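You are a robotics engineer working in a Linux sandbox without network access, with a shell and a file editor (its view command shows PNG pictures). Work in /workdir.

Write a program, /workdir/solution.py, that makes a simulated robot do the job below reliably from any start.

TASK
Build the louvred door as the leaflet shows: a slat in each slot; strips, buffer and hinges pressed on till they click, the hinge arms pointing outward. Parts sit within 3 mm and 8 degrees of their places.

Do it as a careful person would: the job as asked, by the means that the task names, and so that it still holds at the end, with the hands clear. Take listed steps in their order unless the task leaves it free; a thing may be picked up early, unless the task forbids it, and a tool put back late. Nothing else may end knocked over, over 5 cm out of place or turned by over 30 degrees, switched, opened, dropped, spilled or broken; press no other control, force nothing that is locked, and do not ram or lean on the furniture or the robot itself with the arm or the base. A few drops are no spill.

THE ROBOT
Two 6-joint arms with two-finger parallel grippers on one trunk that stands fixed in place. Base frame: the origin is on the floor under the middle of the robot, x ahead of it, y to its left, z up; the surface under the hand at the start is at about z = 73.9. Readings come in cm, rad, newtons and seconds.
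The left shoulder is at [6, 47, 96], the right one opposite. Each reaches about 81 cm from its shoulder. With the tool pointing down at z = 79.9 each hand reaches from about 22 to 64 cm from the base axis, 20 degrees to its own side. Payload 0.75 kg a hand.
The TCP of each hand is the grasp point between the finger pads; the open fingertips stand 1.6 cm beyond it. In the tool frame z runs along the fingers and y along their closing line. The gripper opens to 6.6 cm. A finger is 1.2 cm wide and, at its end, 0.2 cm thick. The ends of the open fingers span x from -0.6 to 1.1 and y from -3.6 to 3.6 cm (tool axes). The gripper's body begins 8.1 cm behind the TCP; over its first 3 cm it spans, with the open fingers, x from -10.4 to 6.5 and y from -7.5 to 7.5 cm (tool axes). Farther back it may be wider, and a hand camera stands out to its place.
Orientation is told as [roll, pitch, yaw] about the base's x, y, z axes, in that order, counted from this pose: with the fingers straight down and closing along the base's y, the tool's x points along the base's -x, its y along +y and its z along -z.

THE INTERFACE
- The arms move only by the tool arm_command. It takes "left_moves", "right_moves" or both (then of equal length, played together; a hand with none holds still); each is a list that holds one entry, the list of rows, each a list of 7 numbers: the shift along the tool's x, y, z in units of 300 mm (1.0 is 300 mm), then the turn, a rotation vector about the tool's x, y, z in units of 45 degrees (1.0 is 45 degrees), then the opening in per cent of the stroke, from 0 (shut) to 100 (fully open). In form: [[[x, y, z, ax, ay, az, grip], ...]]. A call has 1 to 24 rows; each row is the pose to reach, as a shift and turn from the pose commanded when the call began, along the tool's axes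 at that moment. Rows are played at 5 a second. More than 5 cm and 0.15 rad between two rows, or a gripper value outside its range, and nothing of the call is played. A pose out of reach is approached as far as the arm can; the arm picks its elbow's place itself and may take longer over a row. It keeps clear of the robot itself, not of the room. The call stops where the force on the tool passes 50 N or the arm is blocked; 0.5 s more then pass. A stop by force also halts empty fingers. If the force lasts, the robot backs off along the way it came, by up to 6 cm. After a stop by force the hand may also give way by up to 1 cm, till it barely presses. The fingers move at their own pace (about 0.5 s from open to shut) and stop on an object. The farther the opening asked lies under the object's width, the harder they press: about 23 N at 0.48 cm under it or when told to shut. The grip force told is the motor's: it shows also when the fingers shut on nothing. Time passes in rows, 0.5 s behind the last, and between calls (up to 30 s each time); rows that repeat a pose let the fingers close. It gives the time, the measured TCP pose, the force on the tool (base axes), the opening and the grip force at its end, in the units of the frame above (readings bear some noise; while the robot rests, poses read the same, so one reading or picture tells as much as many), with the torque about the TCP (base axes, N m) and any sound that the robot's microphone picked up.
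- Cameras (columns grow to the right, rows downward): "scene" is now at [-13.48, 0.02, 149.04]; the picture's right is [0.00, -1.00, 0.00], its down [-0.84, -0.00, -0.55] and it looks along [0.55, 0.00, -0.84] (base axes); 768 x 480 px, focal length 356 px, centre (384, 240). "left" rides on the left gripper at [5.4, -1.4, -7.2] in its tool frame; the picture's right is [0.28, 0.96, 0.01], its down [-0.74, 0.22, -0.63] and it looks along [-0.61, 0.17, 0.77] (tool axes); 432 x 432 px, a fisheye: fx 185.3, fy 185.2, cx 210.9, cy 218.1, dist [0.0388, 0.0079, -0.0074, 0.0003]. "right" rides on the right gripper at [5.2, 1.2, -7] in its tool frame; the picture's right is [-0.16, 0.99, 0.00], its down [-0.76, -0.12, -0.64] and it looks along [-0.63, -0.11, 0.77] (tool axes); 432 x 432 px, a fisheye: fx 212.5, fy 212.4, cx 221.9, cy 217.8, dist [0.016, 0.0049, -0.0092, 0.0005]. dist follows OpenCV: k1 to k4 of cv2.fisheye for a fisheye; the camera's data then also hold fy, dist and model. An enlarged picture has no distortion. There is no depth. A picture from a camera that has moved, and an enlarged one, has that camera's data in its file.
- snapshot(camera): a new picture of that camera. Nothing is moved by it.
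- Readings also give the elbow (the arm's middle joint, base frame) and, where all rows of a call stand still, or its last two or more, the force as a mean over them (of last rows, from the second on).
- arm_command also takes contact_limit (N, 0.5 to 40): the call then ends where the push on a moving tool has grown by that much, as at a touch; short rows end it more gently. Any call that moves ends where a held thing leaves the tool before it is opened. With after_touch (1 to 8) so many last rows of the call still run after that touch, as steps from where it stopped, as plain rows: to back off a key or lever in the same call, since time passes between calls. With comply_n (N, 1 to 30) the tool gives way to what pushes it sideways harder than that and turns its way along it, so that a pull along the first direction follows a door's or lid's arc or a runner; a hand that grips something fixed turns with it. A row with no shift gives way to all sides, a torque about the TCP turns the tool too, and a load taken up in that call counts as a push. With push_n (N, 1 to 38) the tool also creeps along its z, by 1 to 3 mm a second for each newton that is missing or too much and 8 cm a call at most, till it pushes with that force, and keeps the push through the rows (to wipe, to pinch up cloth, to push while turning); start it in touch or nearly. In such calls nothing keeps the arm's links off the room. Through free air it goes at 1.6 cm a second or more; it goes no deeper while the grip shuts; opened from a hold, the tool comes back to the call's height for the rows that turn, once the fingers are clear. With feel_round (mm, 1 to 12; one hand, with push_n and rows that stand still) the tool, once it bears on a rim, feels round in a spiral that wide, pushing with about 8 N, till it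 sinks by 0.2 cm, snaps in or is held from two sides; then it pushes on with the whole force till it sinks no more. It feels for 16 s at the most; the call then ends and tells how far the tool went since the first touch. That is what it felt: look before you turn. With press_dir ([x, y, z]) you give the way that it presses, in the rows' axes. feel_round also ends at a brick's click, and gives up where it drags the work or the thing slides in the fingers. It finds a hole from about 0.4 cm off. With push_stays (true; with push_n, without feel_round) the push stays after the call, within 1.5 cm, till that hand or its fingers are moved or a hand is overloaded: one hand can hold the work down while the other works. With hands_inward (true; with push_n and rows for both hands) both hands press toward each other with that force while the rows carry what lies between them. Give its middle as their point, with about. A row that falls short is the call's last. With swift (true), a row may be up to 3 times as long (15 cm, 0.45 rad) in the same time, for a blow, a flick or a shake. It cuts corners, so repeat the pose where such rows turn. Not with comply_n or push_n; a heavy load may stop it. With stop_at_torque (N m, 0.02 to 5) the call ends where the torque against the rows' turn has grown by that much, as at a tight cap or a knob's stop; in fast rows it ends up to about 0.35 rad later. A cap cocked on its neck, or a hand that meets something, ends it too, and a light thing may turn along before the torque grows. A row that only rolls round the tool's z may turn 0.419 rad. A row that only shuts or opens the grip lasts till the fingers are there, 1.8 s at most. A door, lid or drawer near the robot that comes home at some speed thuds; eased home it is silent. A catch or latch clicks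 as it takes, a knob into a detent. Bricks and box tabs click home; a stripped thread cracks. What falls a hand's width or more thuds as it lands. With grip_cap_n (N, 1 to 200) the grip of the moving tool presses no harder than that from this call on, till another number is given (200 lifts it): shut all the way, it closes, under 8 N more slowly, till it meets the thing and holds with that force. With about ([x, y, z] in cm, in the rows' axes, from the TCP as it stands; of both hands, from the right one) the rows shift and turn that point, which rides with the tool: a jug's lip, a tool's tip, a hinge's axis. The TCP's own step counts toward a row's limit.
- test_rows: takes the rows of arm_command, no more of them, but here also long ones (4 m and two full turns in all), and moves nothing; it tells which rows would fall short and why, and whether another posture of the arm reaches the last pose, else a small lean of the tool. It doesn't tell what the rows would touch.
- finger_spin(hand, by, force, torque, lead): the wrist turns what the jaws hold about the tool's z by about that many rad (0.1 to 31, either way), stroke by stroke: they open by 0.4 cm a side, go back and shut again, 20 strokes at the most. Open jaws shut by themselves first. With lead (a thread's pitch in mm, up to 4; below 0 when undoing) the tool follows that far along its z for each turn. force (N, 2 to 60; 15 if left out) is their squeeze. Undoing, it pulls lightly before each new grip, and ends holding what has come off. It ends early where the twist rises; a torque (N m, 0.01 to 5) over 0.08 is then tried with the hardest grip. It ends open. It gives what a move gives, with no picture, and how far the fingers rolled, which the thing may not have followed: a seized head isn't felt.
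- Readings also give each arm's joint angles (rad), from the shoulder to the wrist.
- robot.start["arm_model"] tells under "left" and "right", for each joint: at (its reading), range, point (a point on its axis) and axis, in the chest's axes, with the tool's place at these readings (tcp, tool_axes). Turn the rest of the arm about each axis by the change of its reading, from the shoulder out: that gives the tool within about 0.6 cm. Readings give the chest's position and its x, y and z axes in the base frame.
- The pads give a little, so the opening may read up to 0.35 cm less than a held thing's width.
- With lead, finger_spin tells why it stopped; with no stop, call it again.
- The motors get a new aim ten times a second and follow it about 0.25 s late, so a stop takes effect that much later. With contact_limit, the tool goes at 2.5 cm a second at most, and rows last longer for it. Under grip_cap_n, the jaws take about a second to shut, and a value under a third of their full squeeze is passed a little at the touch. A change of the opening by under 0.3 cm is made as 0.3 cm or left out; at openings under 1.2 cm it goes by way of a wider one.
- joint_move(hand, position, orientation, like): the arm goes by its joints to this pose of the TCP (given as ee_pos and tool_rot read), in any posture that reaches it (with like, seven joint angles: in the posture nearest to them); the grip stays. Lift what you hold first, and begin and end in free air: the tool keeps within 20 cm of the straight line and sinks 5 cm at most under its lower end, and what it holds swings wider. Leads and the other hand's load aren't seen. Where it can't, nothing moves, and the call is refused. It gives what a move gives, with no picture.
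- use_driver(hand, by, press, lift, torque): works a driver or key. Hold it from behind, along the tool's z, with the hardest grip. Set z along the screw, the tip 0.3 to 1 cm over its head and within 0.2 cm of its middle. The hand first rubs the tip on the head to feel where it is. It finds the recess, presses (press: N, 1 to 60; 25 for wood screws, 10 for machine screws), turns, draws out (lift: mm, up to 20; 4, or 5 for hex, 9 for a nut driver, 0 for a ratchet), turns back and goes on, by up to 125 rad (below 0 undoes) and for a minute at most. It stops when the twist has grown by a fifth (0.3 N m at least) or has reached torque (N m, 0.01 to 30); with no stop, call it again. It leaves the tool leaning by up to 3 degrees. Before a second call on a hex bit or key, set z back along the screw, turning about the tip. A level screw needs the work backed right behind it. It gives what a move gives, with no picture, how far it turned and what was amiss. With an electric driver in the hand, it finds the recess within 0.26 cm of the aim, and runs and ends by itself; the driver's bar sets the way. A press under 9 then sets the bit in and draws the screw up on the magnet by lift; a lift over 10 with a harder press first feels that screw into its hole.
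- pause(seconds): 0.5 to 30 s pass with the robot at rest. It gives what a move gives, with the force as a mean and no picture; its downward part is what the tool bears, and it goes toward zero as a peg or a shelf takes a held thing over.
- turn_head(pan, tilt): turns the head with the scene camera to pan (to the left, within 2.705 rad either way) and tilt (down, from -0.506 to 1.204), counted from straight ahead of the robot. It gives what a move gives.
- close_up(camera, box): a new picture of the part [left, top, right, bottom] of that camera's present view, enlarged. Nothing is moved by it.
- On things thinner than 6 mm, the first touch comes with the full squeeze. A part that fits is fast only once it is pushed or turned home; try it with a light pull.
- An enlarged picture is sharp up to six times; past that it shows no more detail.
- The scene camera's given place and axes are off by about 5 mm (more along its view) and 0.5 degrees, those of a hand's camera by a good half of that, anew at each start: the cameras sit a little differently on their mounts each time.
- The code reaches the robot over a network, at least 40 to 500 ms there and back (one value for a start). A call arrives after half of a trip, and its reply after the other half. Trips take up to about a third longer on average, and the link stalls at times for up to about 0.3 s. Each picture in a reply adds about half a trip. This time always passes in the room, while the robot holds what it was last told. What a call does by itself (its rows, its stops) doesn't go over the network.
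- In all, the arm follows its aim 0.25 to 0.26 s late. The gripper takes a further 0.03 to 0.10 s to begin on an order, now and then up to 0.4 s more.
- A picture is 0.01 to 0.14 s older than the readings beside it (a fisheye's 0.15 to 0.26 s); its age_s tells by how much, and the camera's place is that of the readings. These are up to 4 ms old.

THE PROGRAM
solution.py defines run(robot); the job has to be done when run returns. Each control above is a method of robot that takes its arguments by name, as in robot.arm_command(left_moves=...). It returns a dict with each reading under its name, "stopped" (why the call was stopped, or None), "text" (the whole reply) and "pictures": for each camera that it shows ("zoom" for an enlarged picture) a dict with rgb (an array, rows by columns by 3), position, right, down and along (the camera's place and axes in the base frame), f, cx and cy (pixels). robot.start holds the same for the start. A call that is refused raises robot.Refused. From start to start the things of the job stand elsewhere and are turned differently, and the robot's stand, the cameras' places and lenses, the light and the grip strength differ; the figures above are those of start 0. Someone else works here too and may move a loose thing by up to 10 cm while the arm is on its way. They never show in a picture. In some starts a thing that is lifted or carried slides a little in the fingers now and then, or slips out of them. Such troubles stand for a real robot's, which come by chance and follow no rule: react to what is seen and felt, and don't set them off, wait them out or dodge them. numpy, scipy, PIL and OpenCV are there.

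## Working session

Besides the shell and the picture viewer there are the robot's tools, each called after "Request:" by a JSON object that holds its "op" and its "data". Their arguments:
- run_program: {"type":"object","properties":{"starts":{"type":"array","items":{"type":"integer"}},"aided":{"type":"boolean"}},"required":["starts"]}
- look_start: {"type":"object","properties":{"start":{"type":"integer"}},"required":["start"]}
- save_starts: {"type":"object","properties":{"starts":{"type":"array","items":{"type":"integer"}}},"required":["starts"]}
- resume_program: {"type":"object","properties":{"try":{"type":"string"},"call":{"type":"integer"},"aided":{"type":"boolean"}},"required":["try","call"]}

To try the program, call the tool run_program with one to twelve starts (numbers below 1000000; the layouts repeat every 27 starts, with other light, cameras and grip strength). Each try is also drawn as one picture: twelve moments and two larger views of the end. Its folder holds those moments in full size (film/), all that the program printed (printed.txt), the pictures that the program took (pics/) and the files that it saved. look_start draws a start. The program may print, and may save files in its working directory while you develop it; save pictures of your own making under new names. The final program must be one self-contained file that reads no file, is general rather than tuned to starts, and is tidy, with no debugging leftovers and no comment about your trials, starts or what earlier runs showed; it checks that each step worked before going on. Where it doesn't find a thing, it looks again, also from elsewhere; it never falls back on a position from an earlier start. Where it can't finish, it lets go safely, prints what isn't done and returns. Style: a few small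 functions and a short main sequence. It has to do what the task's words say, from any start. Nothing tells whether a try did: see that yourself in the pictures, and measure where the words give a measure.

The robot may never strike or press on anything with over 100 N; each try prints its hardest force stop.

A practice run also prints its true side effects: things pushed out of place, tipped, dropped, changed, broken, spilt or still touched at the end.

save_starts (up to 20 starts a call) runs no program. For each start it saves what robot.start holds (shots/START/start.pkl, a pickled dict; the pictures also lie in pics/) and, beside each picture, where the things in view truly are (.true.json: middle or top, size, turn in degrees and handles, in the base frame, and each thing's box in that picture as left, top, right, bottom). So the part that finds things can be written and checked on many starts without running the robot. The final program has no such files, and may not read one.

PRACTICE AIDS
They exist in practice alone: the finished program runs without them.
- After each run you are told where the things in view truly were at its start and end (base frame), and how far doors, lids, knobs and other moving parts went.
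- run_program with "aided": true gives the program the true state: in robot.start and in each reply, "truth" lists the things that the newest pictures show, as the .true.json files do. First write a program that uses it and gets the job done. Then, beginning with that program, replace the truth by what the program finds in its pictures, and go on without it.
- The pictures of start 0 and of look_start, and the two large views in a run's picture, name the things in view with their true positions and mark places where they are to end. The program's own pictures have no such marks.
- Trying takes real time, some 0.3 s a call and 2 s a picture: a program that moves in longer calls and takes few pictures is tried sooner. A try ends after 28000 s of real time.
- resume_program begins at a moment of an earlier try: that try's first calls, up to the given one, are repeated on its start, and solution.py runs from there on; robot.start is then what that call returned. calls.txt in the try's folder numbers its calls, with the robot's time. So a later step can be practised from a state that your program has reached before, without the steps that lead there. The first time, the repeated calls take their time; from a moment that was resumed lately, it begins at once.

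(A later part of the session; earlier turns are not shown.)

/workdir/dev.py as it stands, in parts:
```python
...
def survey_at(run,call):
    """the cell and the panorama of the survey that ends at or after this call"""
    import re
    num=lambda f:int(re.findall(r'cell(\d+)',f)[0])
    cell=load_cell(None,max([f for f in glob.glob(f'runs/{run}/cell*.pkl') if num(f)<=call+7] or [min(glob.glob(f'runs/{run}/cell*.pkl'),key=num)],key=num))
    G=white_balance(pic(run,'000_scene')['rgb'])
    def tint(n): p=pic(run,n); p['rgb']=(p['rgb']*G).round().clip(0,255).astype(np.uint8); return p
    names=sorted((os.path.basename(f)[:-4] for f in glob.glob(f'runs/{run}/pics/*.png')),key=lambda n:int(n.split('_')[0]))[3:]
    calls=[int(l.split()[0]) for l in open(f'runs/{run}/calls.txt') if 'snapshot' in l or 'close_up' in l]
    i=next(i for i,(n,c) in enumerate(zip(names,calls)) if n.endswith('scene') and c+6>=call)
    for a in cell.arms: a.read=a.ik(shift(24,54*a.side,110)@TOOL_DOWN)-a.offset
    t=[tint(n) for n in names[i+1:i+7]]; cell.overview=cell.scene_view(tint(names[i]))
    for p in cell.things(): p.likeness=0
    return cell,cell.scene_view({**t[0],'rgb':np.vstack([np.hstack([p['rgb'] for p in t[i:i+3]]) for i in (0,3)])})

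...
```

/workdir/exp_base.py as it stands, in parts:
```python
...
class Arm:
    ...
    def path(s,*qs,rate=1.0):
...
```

Request:
{"op": "run_program", "data": {"starts": [20,21,22,23,24,25,26,300,305,309]}}

```text
start 20: the program ran to its end; ended at 1530 s after 960 calls; force stops 0; side effects: none; picture: runs/044_start20/film.png
truly, at the start (base frame, cm): door frame middle [46.3, -10.4, 76.2], turned -97.0 degrees; louvre slat middle [55.6, 32.8, 76.4], turned 83.0 degrees; louvre slat middle [55.4, 29.9, 76.4], turned 84.0 degrees; louvre slat middle [55.2, 26.9, 76.4], turned 84.0 degrees; louvre slat middle [55.0, 24.0, 76.4], turned 84.0 degrees; louvre slat middle [54.8, 21.1, 76.4], turned 83.0 degrees; louvre slat middle [54.6, 18.2, 76.4], turned 83.0 degrees; louvre slat middle [54.4, 15.2, 76.4], turned 84.0 degrees; louvre slat middle [54.2, 12.3, 76.4], turned 83.0 degrees; cover strip middle [46.6, -30.7, 74.8], turned -9.0 degrees; cover strip middle [55.0, -37.4, 74.8], turned -7.0 degrees; door hinge middle [40.7, -47.6, 76.0], turned -171.0 degrees; door hinge middle [33.3, -50.2, 76.0], turned -65.0 degrees; slat rack middle [54.9, 22.6, 75.0], turned -94.0 degrees; leaflet middle [76.2, -7.1, 86.4], turned -104.0 degrees
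truly, at the end (base frame, cm): door frame middle [43.9, -12.7, 76.2], turned -82.0 degrees; louvre slat middle [42.4, -2.5, 75.8], turned 98.0 degrees; louvre slat middle [42.8, -5.4, 75.8], turned 98.0 degrees; louvre slat middle [43.3, -8.3, 75.8], turned 98.0 degrees; louvre slat middle [43.7, -11.2, 75.8], turned 98.0 degrees; louvre slat middle [44.1, -14.1, 75.8], turned 98.0 degrees; louvre slat middle [44.4, -17.1, 75.8], turned 98.0 degrees; louvre slat middle [44.8, -20.0, 75.8], turned 98.0 degrees; louvre slat middle [45.3, -22.9, 75.8], turned 98.0 degrees; cover strip middle [36.3, -13.7, 78.2], turned 98.0 degrees; cover strip middle [51.5, -11.6, 78.2], turned 98.0 degrees; door hinge middle [54.1, -0.9, 78.3], turned -82.0 degrees; door hinge middle [56.9, -21.2, 78.3], turned -82.0 degrees; door buffer middle [33.9, -14.0, 77.7], turned -180.0 degrees; corner post middle [47.3, 73.4, 81.8], turned -100.0 degrees; corner post middle [53.2, 72.4, 81.8], turned -100.0 degrees
The door is built.

start 21: the program ran to its end; ended at 1382 s after 905 calls; force stops 0; side effects: none; picture: runs/044_start21/film.png
truly, at the start (base frame, cm): door frame middle [52.5, 2.2, 76.9], turned 172.0 degrees; louvre slat middle [62.9, 43.3, 77.1], turned 85.0 degrees; louvre slat middle [62.6, 40.2, 77.1], turned 85.0 degrees; louvre slat middle [62.3, 37.1, 77.1], turned 85.0 degrees; louvre slat middle [62.0, 34.0, 77.1], turned 85.0 degrees; louvre slat middle [61.7, 30.9, 77.1], turned 85.0 degrees; louvre slat middle [61.4, 27.9, 77.1], turned 85.0 degrees; louvre slat middle [61.2, 24.8, 77.1], turned 85.0 degrees; louvre slat middle [60.9, 21.7, 77.1], turned 85.0 degrees; cover strip middle [49.1, -16.1, 75.4], turned -5.0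 degrees; cover strip middle [50.7, -27.2, 75.4], turned -12.0 degrees; door hinge middle [43.5, -42.2, 76.7], turned 109.0 degrees; door hinge middle [33.0, -42.0, 76.0], turned 84.0 degrees; door buffer middle [60.3, -46.3, 75.4], turned -45.0 degrees; hinge holder middle [43.5, -35.3, 78.2], turned 78.0 degrees; corner post middle [57.4, 76.8, 82.0], turned -89.0 degrees
truly, at the end (base frame, cm): door frame middle [52.5, 2.1, 76.9], turned 172.0 degrees; louvre slat middle [63.2, 0.7, 76.5], turned 172.0 degrees; louvre slat middle [60.1, 1.2, 76.5], turned 172.0 degrees; louvre slat middle [57.1, 1.6, 76.5], turned 172.0 degrees; louvre slat middle [54.0, 2.0, 76.5], turned 172.0 degrees; louvre slat middle [50.9, 2.4, 76.5], turned 172.0 degrees; louvre slat middle [47.9, 2.8, 76.5], turned 172.0 degrees; louvre slat middle [44.8, 3.1, 76.5], turned 172.0 degrees; louvre slat middle [41.7, 3.6, 76.5], turned 172.0 degrees; cover strip middle [53.6, 10.1, 78.9], turned 172.0 degrees; cover strip middle [51.4, -5.8, 78.9], turned -8.0 degrees; door hinge middle [61.5, -11.5, 79.1], turned 171.0 degrees; door hinge middle [40.1, -8.6, 79.1], turned 173.0 degrees; door buffer middle [53.9, 12.7, 78.5], turned 162.0 degrees; plinth clip middle [39.9, -72.0, 76.8], turned -102.0 degrees; hinge holder middle [43.5, -35.3, 78.2], turned 78.0 degrees
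The door is built.

start 22: the program ran to its end; ended at 1544 s after 986 calls; force stops 1, the hardest at 50 N; side effects: none; picture: runs/044_start22/film.png
truly, at the start (base frame, cm): door frame middle [42.7, 6.9, 76.0], turned -106.0 degrees; louvre slat middle [56.5, 47.8, 76.2], turned 76.0 degrees; louvre slat middle [55.5, 44.8, 76.2], turned 76.0 degrees; louvre slat middle [54.5, 41.9, 76.2], turned 76.0 degrees; louvre slat middle [53.5, 38.9, 76.2], turned 76.0 degrees; louvre slat middle [52.5, 36.0, 76.2], turned 76.0 degrees; louvre slat middle [51.5, 33.0, 76.2], turned 76.0 degrees; louvre slat middle [50.6, 30.0, 76.2], turned 76.0 degrees; louvre slat middle [49.6, 27.1, 76.2], turned 76.0 degrees; cover strip middle [37.4, -15.1, 74.5], turned 154.0 degrees; cover strip middle [32.9, -22.2, 74.5], turned -17.0 degrees; door hinge middle [38.1, -37.6, 75.8], turned -106.0 degrees; door hinge middle [25.6, -36.0, 75.8], turned -4.0 degrees; door buffer middle [56.4, -8.1, 74.5], turned -39.0 degrees; slat rack middle [53.0, 37.4, 74.8], turned -108.0 degrees; hinge holder middle [32.7, -29.2, 74.6], turned 76.0 degrees
truly, at the end (base frame, cm): door frame middle [40.5, 5.4, 76.0], turned -118.0 degrees; louvre slat middle [45.6, 15.0, 75.6], turned -118.0 degrees; louvre slat middle [44.1, 12.3, 75.6], turned -118.0 degrees; louvre slat middle [42.6, 9.6, 75.6], turned -118.0 degrees; louvre slat middle [41.1, 6.8, 75.6], turned 62.0 degrees; louvre slat middle [39.7, 4.0, 75.6], turned 62.0 degrees; louvre slat middle [38.3, 1.3, 75.6], turned 62.0 degrees; louvre slat middle [36.9, -1.5, 75.6], turned 62.0 degrees; louvre slat middle [35.4, -4.3, 75.6], turned 62.0 degrees; cover strip middle [33.4, 9.2, 78.1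], turned -117.0 degrees; cover strip middle [47.7, 1.7, 78.1], turned 63.0 degrees; door hinge middle [56.6, 9.3, 78.2], turned -118.0 degrees; door hinge middle [46.5, -10.0, 78.2], turned -118.0 degrees; door buffer middle [31.1, 10.4, 77.6], turned -158.0 degrees; plinth clip middle [27.9, -66.0, 75.8], turned -104.0 degrees; leg plate middle [34.2, -67.6, 75.6], turned -104.0 degrees
The door is built.

start 23: the program ran to its end; ended at 1711 s after 1103 calls; force stops 0; side effects: none; picture: runs/044_start23/film.png
truly, at the start (base frame, cm): door frame middle [48.5, -1.1, 77.0], turned -98.0 degrees; louvre slat middle [58.8, 42.9, 77.2], turned 62.0 degrees; louvre slat middle [57.3, 40.2, 77.2], turned 62.0 degrees; louvre slat middle [55.9, 37.5, 77.2], turned 62.0 degrees; louvre slat middle [54.5, 34.8, 77.2], turned 62.0 degrees; louvre slat middle [53.0, 32.0, 77.2], turned 62.0 degrees; louvre slat middle [51.6, 29.3, 77.2], turned 62.0 degrees; louvre slat middle [50.2, 26.6, 77.2], turned 62.0 degrees; louvre slat middle [48.8, 23.9, 77.2], turned 62.0 degrees; cover strip middle [58.8, -28.9, 75.6], turned 171.0 degrees; cover strip middle [50.7, -22.6, 75.6], turned 172.0 degrees; door hinge middle [44.9, -42.7, 76.9], turned 31.0 degrees; door hinge middle [64.7, -46.1, 76.9], turned 109.0 degrees; door buffer middle [62.6, -35.9, 75.6], turned -97.0 degrees; slat rack middle [53.8, 33.4, 75.8], turned -118.0 degrees; hinge holder middle [38.2, -39.7, 75.7], turned -68.0 degrees
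truly, at the end (base frame, cm): door frame middle [49.0, 0.1, 77.0], turned -102.0 degrees; louvre slat middle [51.2, 10.6, 76.6], turned 78.0 degrees; louvre slat middle [50.5, 7.6, 76.6], turned 78.0 degrees; louvre slat middle [50.0, 4.5, 76.6], turned 78.0 degrees; louvre slat middle [49.2, 1.6, 76.6], turned 78.0 degrees; louvre slat middle [48.6, -1.4, 76.6], turned 78.0 degrees; louvre slat middle [48.0, -4.4, 76.6], turned 78.0 degrees; louvre slat middle [47.4, -7.4, 76.6], turned 78.0 degrees; louvre slat middle [46.8, -10.5, 76.6], turned 78.0 degrees; cover strip middle [56.8, -1.5, 79.1], turned -102.0 degrees; cover strip middle [41.2, 1.7, 79.1], turned 78.0 degrees; door hinge middle [63.2, 8.1, 79.2], turned -101.0 degrees; door hinge middle [58.8, -12.9, 79.2], turned -102.0 degrees; door buffer middle [38.7, 2.3, 78.6], turned -167.0 degrees; hinge holder middle [38.2, -39.7, 75.7], turned -68.0 degrees; plinth clip middle [37.5, -75.8, 77.0], turned -103.0 degrees
The door is built.

start 24: the program ran to its end; ended at 1706 s after 980 calls; force stops 0; side effects: none; picture: runs/044_start24/film.png
truly, at the start (base frame, cm): door frame middle [48.0, -4.2, 75.4], turned 178.0 degrees; louvre slat middle [54.4, 34.8, 75.6], turned 99.0 degrees; louvre slat middle [54.8, 32.0, 75.6], turned 99.0 degrees; louvre slat middle [55.2, 29.2, 75.6], turned 99.0 degrees; louvre slat middle [55.7, 26.4, 75.6], turned 99.0 degrees; louvre slat middle [56.1, 23.6, 75.6], turned 99.0 degrees; louvre slat middle [56.5, 20.8, 75.6], turned 99.0 degrees; louvre slat middle [56.9, 18.0, 75.6], turned 99.0 degrees; louvre slat middle [57.3, 15.2, 75.6], turned 99.0 degrees; cover strip middle [45.1, -20.8, 74.0], turned -7.0 degrees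; cover strip middle [41.5, -29.5, 74.0], turned -13.0 degrees; door hinge middle [46.3, -48.4, 74.5], turned -135.0 degrees; door hinge middle [26.7, -33.1, 74.6], turned 26.0 degrees; door buffer middle [34.6, -44.4, 74.0], turned -138.0 degrees; corner post middle [45.4, 76.9, 81.1], turned -91.0 degrees; corner post middle [51.4, 76.8, 81.1], turned -91.0 degrees
truly, at the end (base frame, cm): door frame middle [48.2, -8.2, 75.4], turned -165.0 degrees; louvre slat middle [57.8, -5.7, 75.0], turned -165.0 degrees; louvre slat middle [55.1, -6.5, 75.0], turned -165.0 degrees; louvre slat middle [52.3, -7.2, 75.0], turned -165.0 degrees; louvre slat middle [49.6, -8.0, 75.0], turned -165.0 degrees; louvre slat middle [46.9, -8.7, 75.0], turned -165.0 degrees; louvre slat middle [44.1, -9.4, 75.0], turned -165.0 degrees; louvre slat middle [41.4, -10.2, 75.0], turned -165.0 degrees; louvre slat middle [38.6, -10.9, 75.0], turned -165.0 degrees; cover strip middle [46.3, -1.1, 77.3], turned 15.0 degrees; cover strip middle [50.2, -15.4, 77.3], turned -165.0 degrees; door hinge middle [41.6, -21.8, 77.4], turned -165.0 degrees; door hinge middle [60.8, -16.5, 77.4], turned -164.0 degrees; door buffer middle [45.7, 1.2, 76.9], turned -99.0 degrees; corner post middle [45.4, 76.9, 81.1], turned -91.0 degrees; board rest middle [47.6, 58.7, 74.0], turned -118.0 degrees
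The door is built.

start 25: the program ran to its end; ended at 1737 s after 1126 calls; force stops 0; side effects: none; picture: runs/044_start25/film.png
truly, at the start (base frame, cm): door frame middle [51.0, -3.4, 76.5], turned -102.0 degrees; louvre slat middle [65.3, 40.0, 76.7], turned 61.0 degrees; louvre slat middle [63.8, 37.3, 76.7], turned 61.0 degrees; louvre slat middle [62.3, 34.7, 76.7], turned 61.0 degrees; louvre slat middle [60.9, 32.1, 76.7], turned 61.0 degrees; louvre slat middle [59.4, 29.5, 76.7], turned 61.0 degrees; louvre slat middle [57.9, 26.9, 76.7], turned 61.0 degrees; louvre slat middle [56.5, 24.2, 76.7], turned 61.0 degrees; louvre slat middle [55.0, 21.6, 76.7], turned 61.0 degrees; cover strip middle [47.3, -23.4, 75.1], turned -13.0 degrees; cover strip middle [45.3, -27.9, 75.1], turned -7.0 degrees; door hinge middle [68.6, -39.1, 75.6], turned -102.0 degrees; door hinge middle [31.0, -36.3, 77.0], turned -101.0 degrees; door buffer middle [51.2, -39.5, 75.1], turned 131.0 degrees; hinge holder middle [35.2, -37.2, 75.2], turned -101.0 degrees; slat rack middle [60.1, 30.8, 75.3], turned -119.0 degrees
truly, at the end (base frame, cm): door frame middle [51.5, -2.8, 76.5], turned -102.0 degrees; louvre slat middle [53.7, 7.5, 76.1], turned 78.0 degrees; louvre slat middle [53.1, 4.5, 76.1], turned 78.0 degrees; louvre slat middle [52.4, 1.6, 76.1], turned 78.0 degrees; louvre slat middle [51.7, -1.3, 76.1], turned 78.0 degrees; louvre slat middle [51.1, -4.3, 76.1], turned 78.0 degrees; louvre slat middle [50.5, -7.2, 76.1], turned 78.0 degrees; louvre slat middle [49.9, -10.2, 76.1], turned 78.0 degrees; louvre slat middle [49.3, -13.1, 76.1], turned 78.0 degrees; cover strip middle [43.8, -1.2, 78.5], turned 78.0 degrees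; cover strip middle [59.1, -4.4, 78.5], turned 78.0 degrees; door hinge middle [65.3, 5.1, 78.7], turned -101.0 degrees; door hinge middle [61.0, -15.5, 78.7], turned -102.0 degrees; door buffer middle [41.4, -0.7, 78.1], turned -175.0 degrees; plinth clip middle [34.5, -72.3, 76.5], turned -104.0 degrees; hinge holder middle [35.2, -37.2, 75.2], turned -101.0 degrees
The door is built.

start 26: the program ran to its end; ended at 1780 s after 1013 calls; force stops 0; side effects: none; picture: runs/044_start26/film.png
truly, at the start (base frame, cm): door frame middle [39.2, -4.9, 75.5], turned -5.0 degrees; louvre slat middle [51.8, 41.6, 75.7], turned 86.0 degrees; louvre slat middle [51.9, 38.3, 75.7], turned 89.0 degrees; louvre slat middle [51.9, 35.1, 75.7], turned 86.0 degrees; louvre slat middle [51.9, 31.9, 75.7], turned 89.0 degrees; louvre slat middle [52.0, 28.7, 75.7], turned 84.0 degrees; louvre slat middle [52.0, 25.4, 75.7], turned 86.0 degrees; louvre slat middle [52.0, 22.2, 75.7], turned 86.0 degrees; louvre slat middle [52.0, 19.0, 75.7], turned 84.0 degrees; cover strip middle [41.8, -21.7, 74.0], turned -8.0 degrees; cover strip middle [54.3, -28.9, 74.0], turned 175.0 degrees; door hinge middle [27.2, -32.4, 75.3], turned 173.0 degrees; door hinge middle [59.8, -43.6, 75.3], turned -122.0 degrees; door buffer middle [45.2, -45.4, 73.9], turned -142.0 degrees; hinge holder middle [37.7, -37.0, 74.0], turned -94.0 degrees; slat rack middle [51.9, 30.3, 74.2], turned -90.0 degrees
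truly, at the end (base frame, cm): door frame middle [40.1, -1.4, 75.5], turned -21.0 degrees; louvre slat middle [29.6, 2.7, 75.0], turned -21.0 degrees; louvre slat middle [32.6, 1.5, 75.0], turned 159.0 degrees; louvre slat middle [35.7, 0.4, 75.0], turned 159.0 degrees; louvre slat middle [38.7, -0.8, 75.0], turned 159.0 degrees; louvre slat middle [41.7, -2.0, 75.0], turned 159.0 degrees; louvre slat middle [44.7, -3.2, 75.0], turned 159.0 degrees; louvre slat middle [47.7, -4.3, 75.0], turned 159.0 degrees; louvre slat middle [50.7, -5.5, 75.0], turned 159.0 degrees; cover strip middle [37.1, -9.2, 77.6], turned -21.0 degrees; cover strip middle [43.1, 6.4, 77.6], turned -21.0 degrees; door hinge middle [34.2, 14.6, 77.8], turned -21.0 degrees; door hinge middle [55.3, 6.5, 77.8], turned -21.0 degrees; door buffer middle [36.1, -11.7, 77.1], turned -75.0 degrees; corner post middle [42.4, 77.8, 81.1], turned -89.0 degrees; hinge holder middle [37.7, -37.0, 74.0], turned -94.0 degrees
The door is built.

start 300: the program ran to its end; ended at 1936 s after 1256 calls; force stops 0; side effects: none; picture: runs/044_start300/film.png
truly, at the start (base frame, cm): door frame middle [38.6, 0.6, 77.0], turned -16.0 degrees; louvre slat middle [36.1, 35.6, 77.2], turned 81.0 degrees; louvre slat middle [37.4, 33.1, 77.2], turned 81.0 degrees; louvre slat middle [38.7, 30.6, 77.2], turned 81.0 degrees; louvre slat middle [39.9, 28.1, 77.2], turned 81.0 degrees; louvre slat middle [41.2, 25.6, 77.2], turned 81.0 degrees; louvre slat middle [42.4, 23.1, 77.2], turned 81.0 degrees; louvre slat middle [43.7, 20.5, 77.2], turned 81.0 degrees; louvre slat middle [45.0, 18.0, 77.2], turned 81.0 degrees; cover strip middle [32.3, -19.9, 75.7], turned -10.0 degrees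; cover strip middle [32.1, -27.4, 75.7], turned -21.0 degrees; door hinge middle [39.4, -45.4, 76.9], turned -50.0 degrees; door hinge middle [49.0, -40.9, 76.9], turned -166.0 degrees; door buffer middle [35.5, -15.2, 75.7], turned -98.0 degrees; hinge holder middle [29.0, -37.2, 75.7], turned -99.0 degrees; slat rack middle [40.5, 26.8, 75.9], turned -63.0 degrees
truly, at the end (base frame, cm): door frame middle [38.3, -1.8, 77.0], turned -25.0 degrees; louvre slat middle [29.5, 2.4, 76.6], turned 155.0 degrees; louvre slat middle [32.0, 1.2, 76.6], turned 155.0 degrees; louvre slat middle [34.6, 0.0, 76.6], turned 155.0 degrees; louvre slat middle [37.1, -1.2, 76.6], turned 155.0 degrees; louvre slat middle [39.6, -2.5, 76.6], turned 155.0 degrees; louvre slat middle [42.2, -3.6, 76.6], turned 155.0 degrees; louvre slat middle [44.7, -4.9, 76.6], turned 155.0 degrees; louvre slat middle [47.3, -6.0, 76.6], turned 155.0 degrees; cover strip middle [35.2, -8.4, 78.9], turned -25.0 degrees; cover strip middle [41.5, 4.8, 78.9], turned -26.0 degrees; door hinge middle [52.0, 4.0, 79.0], turned -25.0 degrees; door hinge middle [34.3, 12.5, 79.0], turned -25.0 degrees; door buffer middle [34.2, -10.5, 78.5], turned 144.0 degrees; hinge holder middle [29.0, -37.2, 75.7], turned -99.0 degrees; plinth clip middle [27.4, -74.3, 77.0], turned -99.0 degrees
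The door is built.

start 305: the program ran to its end; ended at 1683 s after 1116 calls; force stops 0; side effects: none; picture: runs/044_start305/film.png
truly, at the start (base frame, cm): door frame middle [41.6, -1.0, 76.3], turned -91.0 degrees; louvre slat middle [54.0, 43.2, 76.5], turned -164.0 degrees; louvre slat middle [54.8, 40.4, 76.5], turned -164.0 degrees; louvre slat middle [55.5, 37.7, 76.5], turned -164.0 degrees; louvre slat middle [56.2, 35.0, 76.5], turned -164.0 degrees; louvre slat middle [57.0, 32.3, 76.5], turned -164.0 degrees; louvre slat middle [56.3, 29.2, 76.5], turned -165.0 degrees; louvre slat middle [58.5, 26.9, 76.5], turned -164.0 degrees; louvre slat middle [59.2, 24.2, 76.5], turned -164.0 degrees; cover strip middle [60.2, -19.3, 75.0], turned -87.0 degrees; cover strip middle [42.0, -28.6, 75.0], turned 178.0 degrees; door hinge middle [46.9, -42.3, 76.0], turned 42.0 degrees; door hinge middle [43.0, -43.0, 75.6], turned -75.0 degrees; door buffer middle [52.1, -24.5, 75.0], turned -154.0 degrees; slat rack middle [56.6, 33.7, 75.2], turned -75.0 degrees; hinge holder middle [44.3, -37.9, 75.0], turned -90.0 degrees
truly, at the end (base frame, cm): door frame middle [41.6, -0.5, 76.3], turned -91.0 degrees; louvre slat middle [41.8, 9.2, 75.9], turned 89.0 degrees; louvre slat middle [41.8, 6.4, 75.9], turned 89.0 degrees; louvre slat middle [41.7, 3.6, 75.9], turned 89.0 degrees; louvre slat middle [41.6, 0.8, 75.9], turned 89.0 degrees; louvre slat middle [41.6, -2.0, 75.9], turned 89.0 degrees; louvre slat middle [41.4, -4.8, 75.9], turned 89.0 degrees; louvre slat middle [41.4, -7.6, 75.9], turned 89.0 degrees; louvre slat middle [41.3, -10.4, 75.9], turned 89.0 degrees; cover strip middle [34.3, -0.4, 78.2], turned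 -91.0 degrees; cover strip middle [48.9, -0.7, 78.2], turned 89.0 degrees; door hinge middle [53.0, 9.0, 78.3], turned -91.0 degrees; door hinge middle [52.5, -10.6, 78.3], turned -92.0 degrees; door buffer middle [31.9, -0.3, 77.7], turned -25.0 degrees; plinth clip middle [39.7, -73.7, 76.3], turned -97.0 degrees; hinge holder middle [44.7, -37.6, 75.0], turned -89.0 degrees
The door is built.

start 309: the program ran to its end; ended at 1475 s after 900 calls; force stops 0; side effects: none; picture: runs/044_start309/film.png
truly, at the start (base frame, cm): door frame middle [48.0, 3.8, 76.6], turned 178.0 degrees; louvre slat middle [48.6, 50.4, 76.8], turned 97.0 degrees; louvre slat middle [48.6, 47.2, 76.8], turned 97.0 degrees; louvre slat middle [48.5, 44.0, 76.8], turned 97.0 degrees; louvre slat middle [48.5, 40.8, 76.8], turned 97.0 degrees; louvre slat middle [48.4, 37.7, 76.8], turned 97.0 degrees; louvre slat middle [48.4, 34.5, 76.8], turned 97.0 degrees; louvre slat middle [48.4, 31.3, 76.8], turned 97.0 degrees; louvre slat middle [48.3, 28.1, 76.8], turned 97.0 degrees; cover strip middle [70.3, -20.2, 75.1], turned 89.0 degrees; cover strip middle [51.0, -23.4, 75.1], turned 3.0 degrees; door hinge middle [34.6, -30.0, 75.8], turned 12.0 degrees; door hinge middle [44.8, -42.6, 76.5], turned -1.0 degrees; door buffer middle [54.4, -16.0, 75.1], turned -109.0 degrees; hinge holder middle [52.0, -33.7, 75.2], turned -83.0 degrees; slat rack middle [48.5, 39.2, 75.3], turned -91.0 degrees
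truly, at the end (base frame, cm): door frame middle [48.3, 3.8, 76.6], turned 178.0 degrees; louvre slat middle [59.4, 3.5, 76.2], turned 178.0 degrees; louvre slat middle [56.2, 3.6, 76.2], turned 178.0 degrees; louvre slat middle [53.0, 3.7, 76.2], turned 178.0 degrees; louvre slat middle [49.8, 3.8, 76.2], turned 178.0 degrees; louvre slat middle [46.7, 4.0, 76.2], turned 178.0 degrees; louvre slat middle [43.5, 4.1, 76.2], turned 178.0 degrees; louvre slat middle [40.3, 4.2, 76.2], turned 178.0 degrees; louvre slat middle [37.1, 4.3, 76.2], turned 178.0 degrees; cover strip middle [48.0, -4.4, 78.7], turned -2.0 degrees; cover strip middle [48.6, 12.1, 78.7], turned 178.0 degrees; door hinge middle [58.9, -9.2, 78.9], turned 178.0 degrees; door hinge middle [36.7, -8.4, 78.9], turned 178.0 degrees; door buffer middle [48.7, 14.7, 78.3], turned -50.0 degrees; cupboard top middle [39.2, 67.5, 77.5], turned -177.0 degrees; board rest middle [40.0, 64.2, 75.0], turned -84.0 degrees
The door is built.
```

```bash
cd /workdir; cp -r src bak/src_044; cat > check44.py <<'E'
import numpy as np
# frame; 8 slats; 2 strips; 2 hinges; buffer : x y z yaw
D={
20:"43.9 -12.7 76.2 -82;42.4 -2.5 75.8 98;42.8 -5.4 75.8 98;43.3 -8.3 75.8 98;43.7 -11.2 75.8 98;44.1 -14.1 75.8 98;44.4 -17.1 75.8 98;44.8 -20.0 75.8 98;45.3 -22.9 75.8 98;36.3 -13.7 78.2 98;51.5 -11.6 78.2 98;54.1 -0.9 78.3 -82;56.9 -21.2 78.3 -82;33.9 -14.0 77.7 0",
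21:"52.5 2.1 76.9 172;63.2 0.7 76.5 172;60.1 1.2 76.5 172;57.1 1.6 76.5 172;54.0 2.0 76.5 172;50.9 2.4 76.5 172;47.9 2.8 76.5 172;44.8 3.1 76.5 172;41.7 3.6 76.5 172;53.6 10.1 78.9 172;51.4 -5.8 78.9 -8;61.5 -11.5 79.1 171;40.1 -8.6 79.1 173;53.9 12.7 78.5 0",
22:"40.5 5.4 76.0 -118;45.6 15.0 75.6 -118;44.1 12.3 75.6 -118;42.6 9.6 75.6 -118;41.1 6.8 75.6 62;39.7 4.0 75.6 62;38.3 1.3 75.6 62;36.9 -1.5 75.6 62;35.4 -4.3 75.6 62;33.4 9.2 78.1 -117;47.7 1.7 78.1 63;56.6 9.3 78.2 -118;46.5 -10.0 78.2 -118;31.1 10.4 77.6 0",
23:"49.0 0.1 77.0 -102;51.2 10.6 76.6 78;50.5 7.6 76.6 78;50.0 4.5 76.6 78;49.2 1.6 76.6 78;48.6 -1.4 76.6 78;48.0 -4.4 76.6 78;47.4 -7.4 76.6 78;46.8 -10.5 76.6 78;56.8 -1.5 79.1 -102;41.2 1.7 79.1 78;63.2 8.1 79.2 -101;58.8 -12.9 79.2 -102;38.7 2.3 78.6 0",
24:"48.2 -8.2 75.4 -165;57.8 -5.7 75.0 -165;55.1 -6.5 75.0 -165;52.3 -7.2 75.0 -165;49.6 -8.0 75.0 -165;46.9 -8.7 75.0 -165;44.1 -9.4 75.0 -165;41.4 -10.2 75.0 -165;38.6 -10.9 75.0 -165;46.3 -1.1 77.3 15;50.2 -15.4 77.3 -165;41.6 -21.8 77.4 -165;60.8 -16.5 77.4 -164;45.7 1.2 76.9 0",
25:"51.5 -2.8 76.5 -102;53.7 7.5 76.1 78;53.1 4.5 76.1 78;52.4 1.6 76.1 78;51.7 -1.3 76.1 78;51.1 -4.3 76.1 78;50.5 -7.2 76.1 78;49.9 -10.2 76.1 78;49.3 -13.1 76.1 78;43.8 -1.2 78.5 78;59.1 -4.4 78.5 78;65.3 5.1 78.7 -101;61.0 -15.5 78.7 -102;41.4 -0.7 78.1 0",
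26:"40.1 -1.4 75.5 -21;29.6 2.7 75.0 -21;32.6 1.5 75.0 159;35.7 0.4 75.0 159;38.7 -0.8 75.0 159;41.7 -2.0 75.0 159;44.7 -3.2 75.0 159;47.7 -4.3 75.0 159;50.7 -5.5 75.0 159;37.1 -9.2 77.6 -21;43.1 6.4 77.6 -21;34.2 14.6 77.8 -21;55.3 6.5 77.8 -21;36.1 -11.7 77.1 0",
300:"38.3 -1.8 77.0 -25;29.5 2.4 76.6 155;32.0 1.2 76.6 155;34.6 0.0 76.6 155;37.1 -1.2 76.6 155;39.6 -2.5 76.6 155;42.2 -3.6 76.6 155;44.7 -4.9 76.6 155;47.3 -6.0 76.6 155;35.2 -8.4 78.9 -25;41.5 4.8 78.9 -26;52.0 4.0 79.0 -25;34.3 12.5 79.0 -25;34.2 -10.5 78.5 0",
305:"41.6 -0.5 76.3 -91;41.8 9.2 75.9 89;41.8 6.4 75.9 89;41.7 3.6 75.9 89;41.6 0.8 75.9 89;41.6 -2.0 75.9 89;41.4 -4.8 75.9 89;41.4 -7.6 75.9 89;41.3 -10.4 75.9 89;34.3 -0.4 78.2 -91;48.9 -0.7 78.2 89;53.0 9.0 78.3 -91;52.5 -10.6 78.3 -92;31.9 -0.3 77.7 0",
309:"48.3 3.8 76.6 178;59.4 3.5 76.2 178;56.2 3.6 76.2 178;53.0 3.7 76.2 178;49.8 3.8 76.2 178;46.7 4.0 76.2 178;43.5 4.1 76.2 178;40.3 4.2 76.2 178;37.1 4.3 76.2 178;48.0 -4.4 78.7 -2;48.6 12.1 78.7 178;58.9 -9.2 78.9 178;36.7 -8.4 78.9 178;48.7 14.7 78.3 0"}
S={'slat':[(10.5-3*k,0,-1.5) for k in range(8)],'strip':[(0,7.8,.78),(0,-7.8,.78)],'hinge':[(x,10.3+1.68,.87) for x in(-10.5,10.5)],'buffer':[(0,-10.3,.35)]}
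names=['slat']*8+['strip']*2+['hinge']*2+['buffer']
for s,t in D.items():
    A=np.array([r.split() for r in t.split(';')],float); F=A[0]; a=np.radians(F[3]); R=np.array([[np.cos(a),-np.sin(a),0],[np.sin(a),np.cos(a),0],[0,0,1]])
    P=(A[1:,:3]-F[:3])@R; k=np.ptp(P[:8,0])/21; P[:,2]-=1.2*k; off={}; used=set(); ang=0
    for n,p,y in zip(names,P,A[1:,3]):
        d=np.linalg.norm(np.array(S[n])*k-p,axis=1); off[n]=max(off.get(n,0),10*d.min()); used.add((n,d.argmin()))
        m=360 if n=='hinge' else 180
        if n!='buffer': ang=max(ang,abs((y-F[3]+m/2)%m-m/2))
    print(s,'seats',len(used),{n:round(float(v),1) for n,v in off.items()},'mm; yaw',ang)
E
python check44.py; for d in runs/044_start*; do echo -n "$d: "; awk '{$1=$2=$3="";print}' $d/calls.txt | sort | uniq -c | tr -s ' \n' ' '; echo; done; ls runs/044_start22 runs/044_start22/film
```

```text
20 seats 13 {'slat': 1.6, 'strip': 0.9, 'hinge': 1.2, 'buffer': 1.1} mm; yaw 0
21 seats 13 {'slat': 2.1, 'strip': 0.9, 'hinge': 1.8, 'buffer': 1.0} mm; yaw 1.0
22 seats 13 {'slat': 1.6, 'strip': 1.2, 'hinge': 1.6, 'buffer': 0.6} mm; yaw 1.0
23 seats 13 {'slat': 1.5, 'strip': 1.0, 'hinge': 1.2, 'buffer': 0.4} mm; yaw 1.0
24 seats 13 {'slat': 2.1, 'strip': 1.1, 'hinge': 1.1, 'buffer': 0.5} mm; yaw 1.0
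25 seats 13 {'slat': 1.5, 'strip': 0.6, 'hinge': 2.1, 'buffer': 0.7} mm; yaw 1.0
26 seats 13 {'slat': 2.3, 'strip': 0.6, 'hinge': 1.4, 'buffer': 1.0} mm; yaw 0
300 seats 13 {'slat': 1.8, 'strip': 1.2, 'hinge': 2.3, 'buffer': 0.7} mm; yaw 1.0
305 seats 13 {'slat': 2.0, 'strip': 0.9, 'hinge': 1.7, 'buffer': 1.0} mm; yaw 1.0
309 seats 13 {'slat': 1.7, 'strip': 0.8, 'hinge': 1.8, 'buffer': 0.7} mm; yaw 0
runs/044_start20:  491 arm_command 115 close_up 175 pause 178 snapshot 1 turn_head 
runs/044_start21:  456 arm_command 106 close_up 170 pause 172 snapshot 1 turn_head 
runs/044_start22:  502 arm_command 118 close_up 181 pause 184 snapshot 1 turn_head 
runs/044_start23:  559 arm_command 135 close_up 202 pause 206 snapshot 1 turn_head 
runs/044_start24:  491 arm_command 119 close_up 183 pause 186 snapshot 1 turn_head 
runs/044_start25:  565 arm_command 133 close_up 212 pause 215 snapshot 1 turn_head 
runs/044_start26:  514 arm_command 126 close_up 184 pause 188 snapshot 1 turn_head 
runs/044_start300:  637 arm_command 155 close_up 229 pause 234 snapshot 1 turn_head 
runs/044_start305:  572 arm_command 130 close_up 205 pause 208 snapshot 1 turn_head 
runs/044_start309:  461 arm_command 104 close_up 166 pause 168 snapshot 1 turn_head 
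runs/044_start22:
calls.txt
film
film.png
pics
printed.txt
solution.py

runs/044_start22/film:
00_0s.png
01_53s.png
02_100s.png
03_166s.png
04_262s.png
05_411s.png
06_565s.png
07_776s.png
08_954s.png
09_1177s.png
10_1376s.png
11_1544s.png
```

View /workdir/runs/044_start22/film.png

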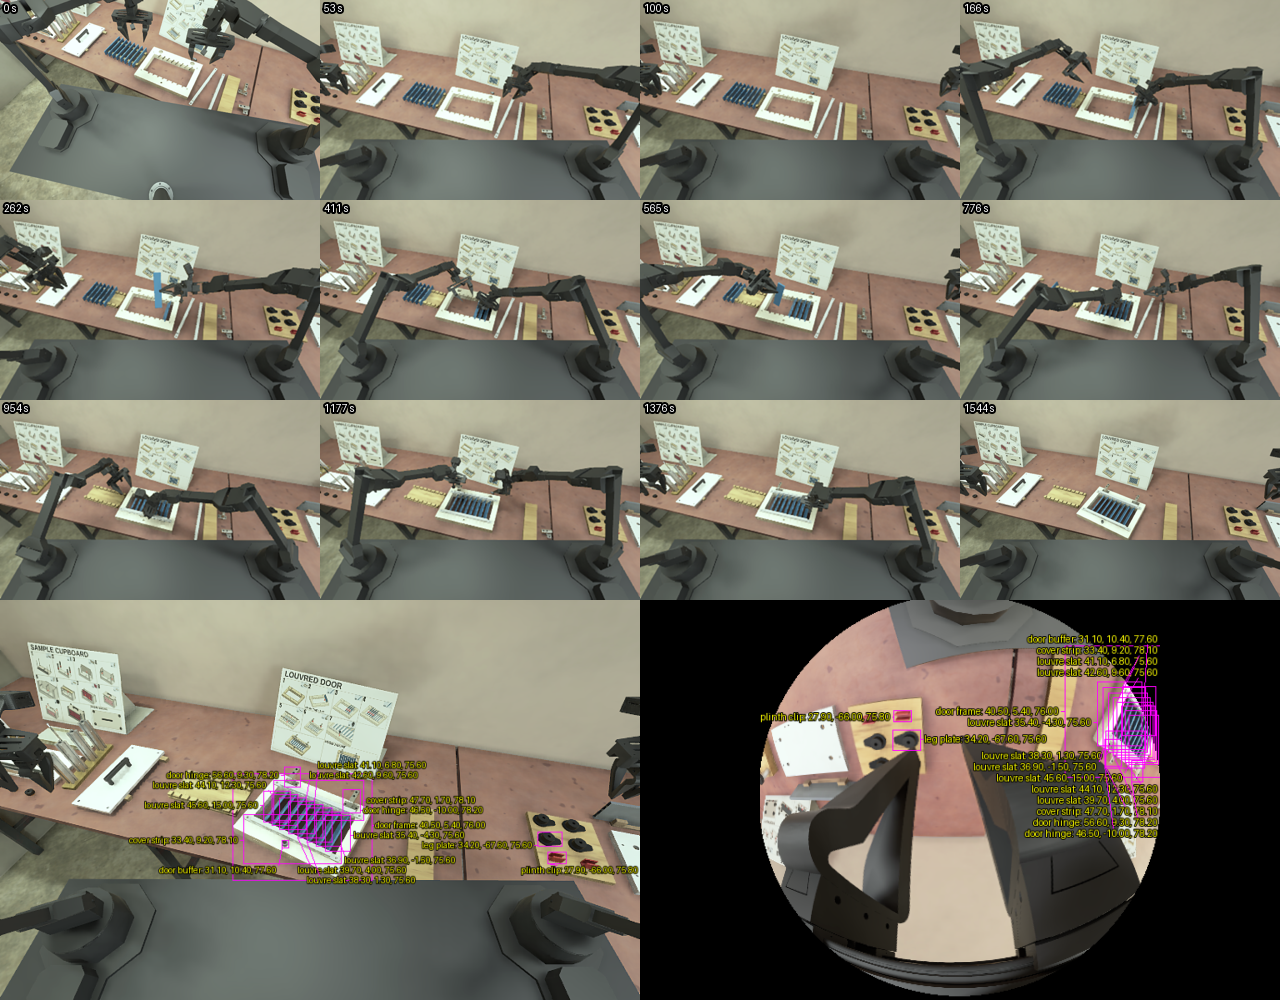

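```bash
cd /workdir && cat > t83.py <<'E'
import cv2,glob,numpy as np,os
S=[20,21,22,23,24,25,26,300,305,309]; ends=[]; mids=[]; leaf=[]
for s in S:
    d=f'runs/044_start{s}'; names=sorted(glob.glob(d+'/pics/*.png'),key=lambda f:int(os.path.basename(f).split('_')[0]))
    calls=[l.split()[:2] for l in open(d+'/calls.txt') if 'snapshot' in l or 'close_up' in l]
    sc=[(n,c) for n,c in zip(names[3:],calls) if n.endswith('scene.png')]
    print(s,len(names),len(calls),[c[0] for n,c in sc])
    im=cv2.imread(sorted(glob.glob(d+'/film/*.png'))[-1]); h,w=im.shape[:2]
    e=cv2.resize(im[int(.3*h):int(.73*h),int(.3*w):int(.74*w)],(300,184),interpolation=cv2.INTER_AREA); cv2.putText(e,str(s),(3,14),0,.5,(0,0,255),2); ends.append(e)
    for n,c in sc[2:]:
        im=cv2.imread(n); e=cv2.resize(im[150:345,170:640],(376,156),interpolation=cv2.INTER_AREA); cv2.putText(e,f'{s}:{c[0]}',(3,14),0,.5,(0,0,255),2); mids.append(e)
    im=cv2.imread(sc[0][0]); e=im[50:240,270:530].copy(); cv2.putText(e,str(s),(3,14),0,.5,(0,0,255),2); leaf.append(cv2.resize(e,(312,228),interpolation=cv2.INTER_CUBIC))
def grid(ims,n):
    ims=ims+[0*ims[0]]*(-len(ims)%n); return np.vstack([np.hstack(ims[i:i+n]) for i in range(0,len(ims),n)])
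a=grid(ends,5); b=grid(leaf,5); cv2.imwrite('v.png',np.vstack([cv2.resize(a,(b.shape[1],a.shape[0]*b.shape[1]//a.shape[1])),b])); cv2.imwrite('a.png',grid(mids,4))
E
python t83.py
```

```text
20 296 293 ['4', '51', '790']
21 281 278 ['4', '52']
22 305 302 ['4', '53', '887']
23 344 341 ['4', '53', '74', '688']
24 308 305 ['4', '53', '876']
25 351 348 ['4', '52', '1002']
26 317 314 ['4', '53', '75', '673']
300 392 389 ['4', '53', '77', '1067', '1090']
305 341 338 ['4', '54', '817']
309 275 272 ['4', '51']
```

View /workdir/v.png

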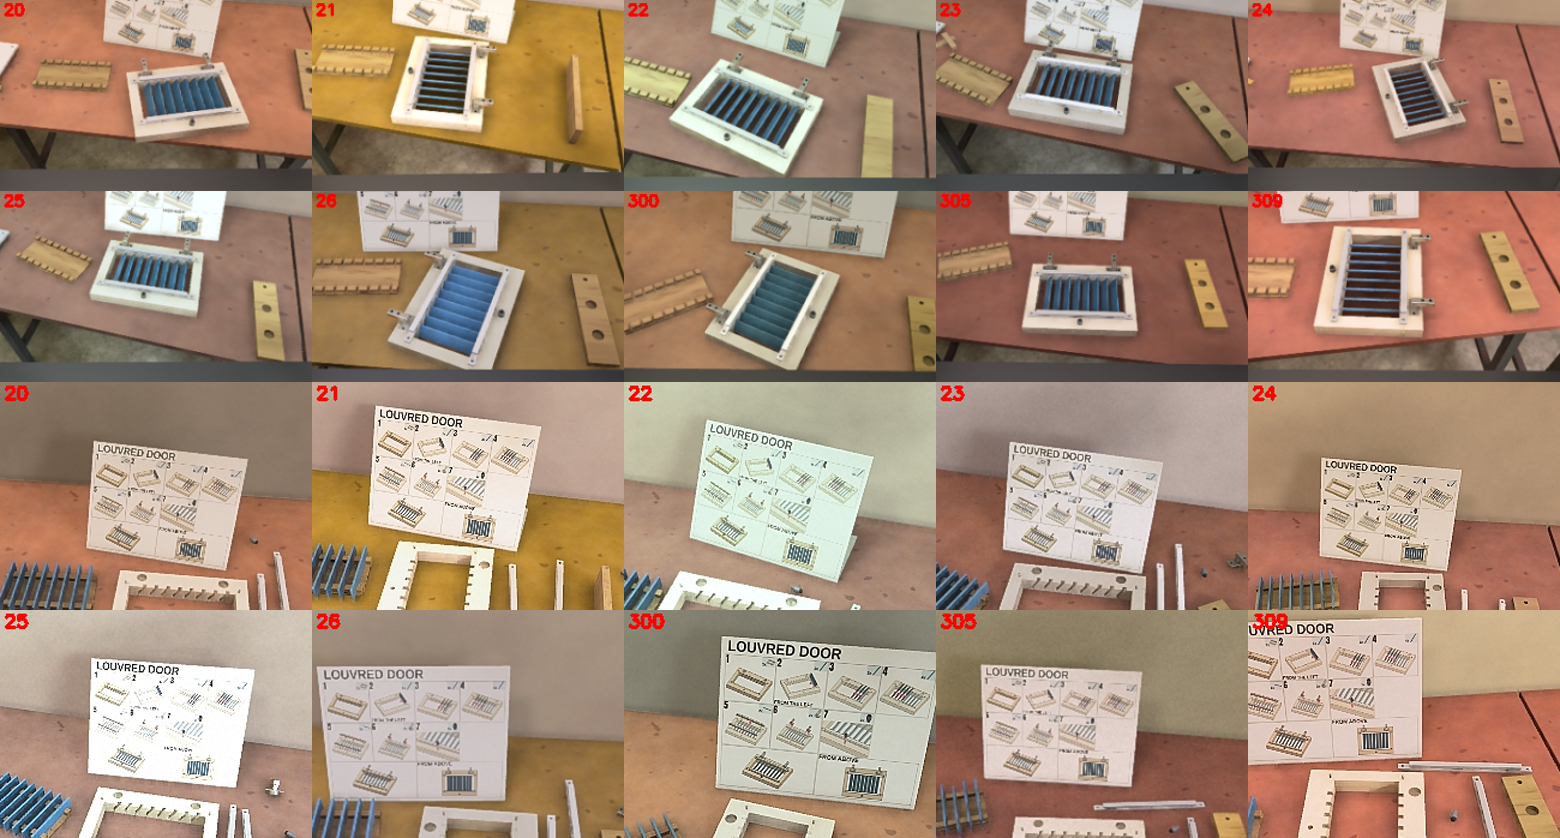

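View /workdir/a.png

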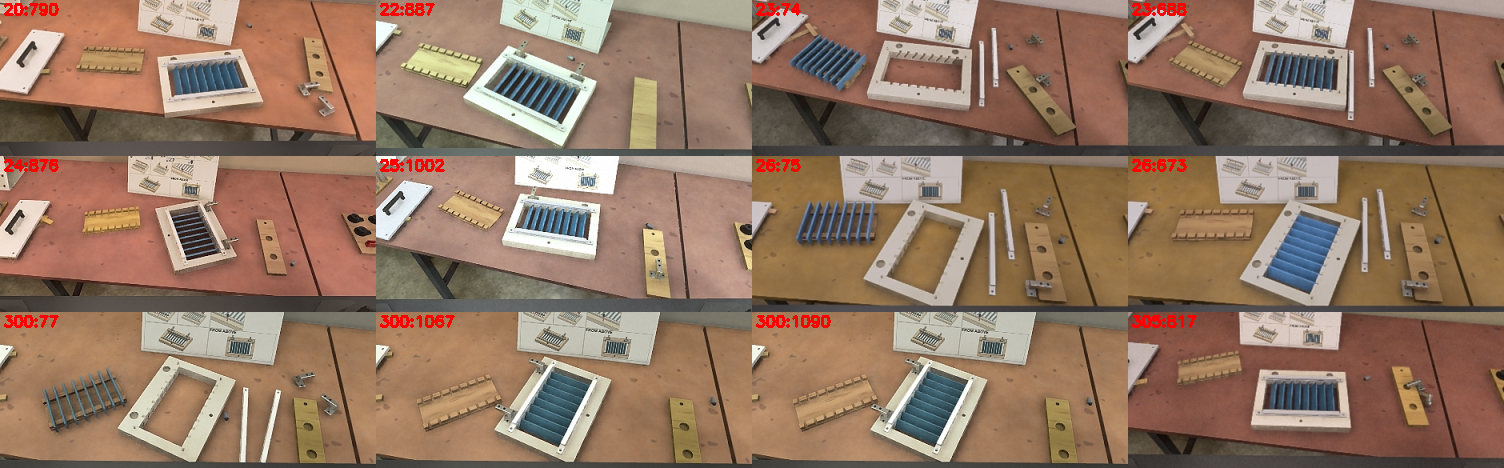

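```bash
cd /workdir && cat > t84.py <<'E'
import cv2,glob,numpy as np,os,sys
rows=[]
for a in sys.argv[1:]:
    s,c=map(int,a.split(':')); d=f'runs/044_start{s}'; names=sorted(glob.glob(d+'/pics/*.png'),key=lambda f:int(os.path.basename(f).split('_')[0]))[3:]
    calls=[int(l.split()[0]) for l in open(d+'/calls.txt') if 'snapshot' in l or 'close_up' in l]
    i=calls.index(c); row=[]
    for n,k in list(zip(names,calls))[i-6:i]:
        im=cv2.imread(n); h,w=im.shape[:2]; im=im[:,max(0,(w-600)//2):][:,:600]
        e=cv2.resize(im,(240,192),interpolation=cv2.INTER_AREA); cv2.putText(e,f'{s}:{k} {n.split("_")[-1][0]}',(3,14),0,.45,(0,0,255),1); row.append(e)
    rows.append(np.hstack(row))
cv2.imwrite('v.png',np.vstack(rows))
E
python t84.py 23:74 23:688 25:1002 26:673 300:1067 300:1090 305:817
```

```text
(no output)
```

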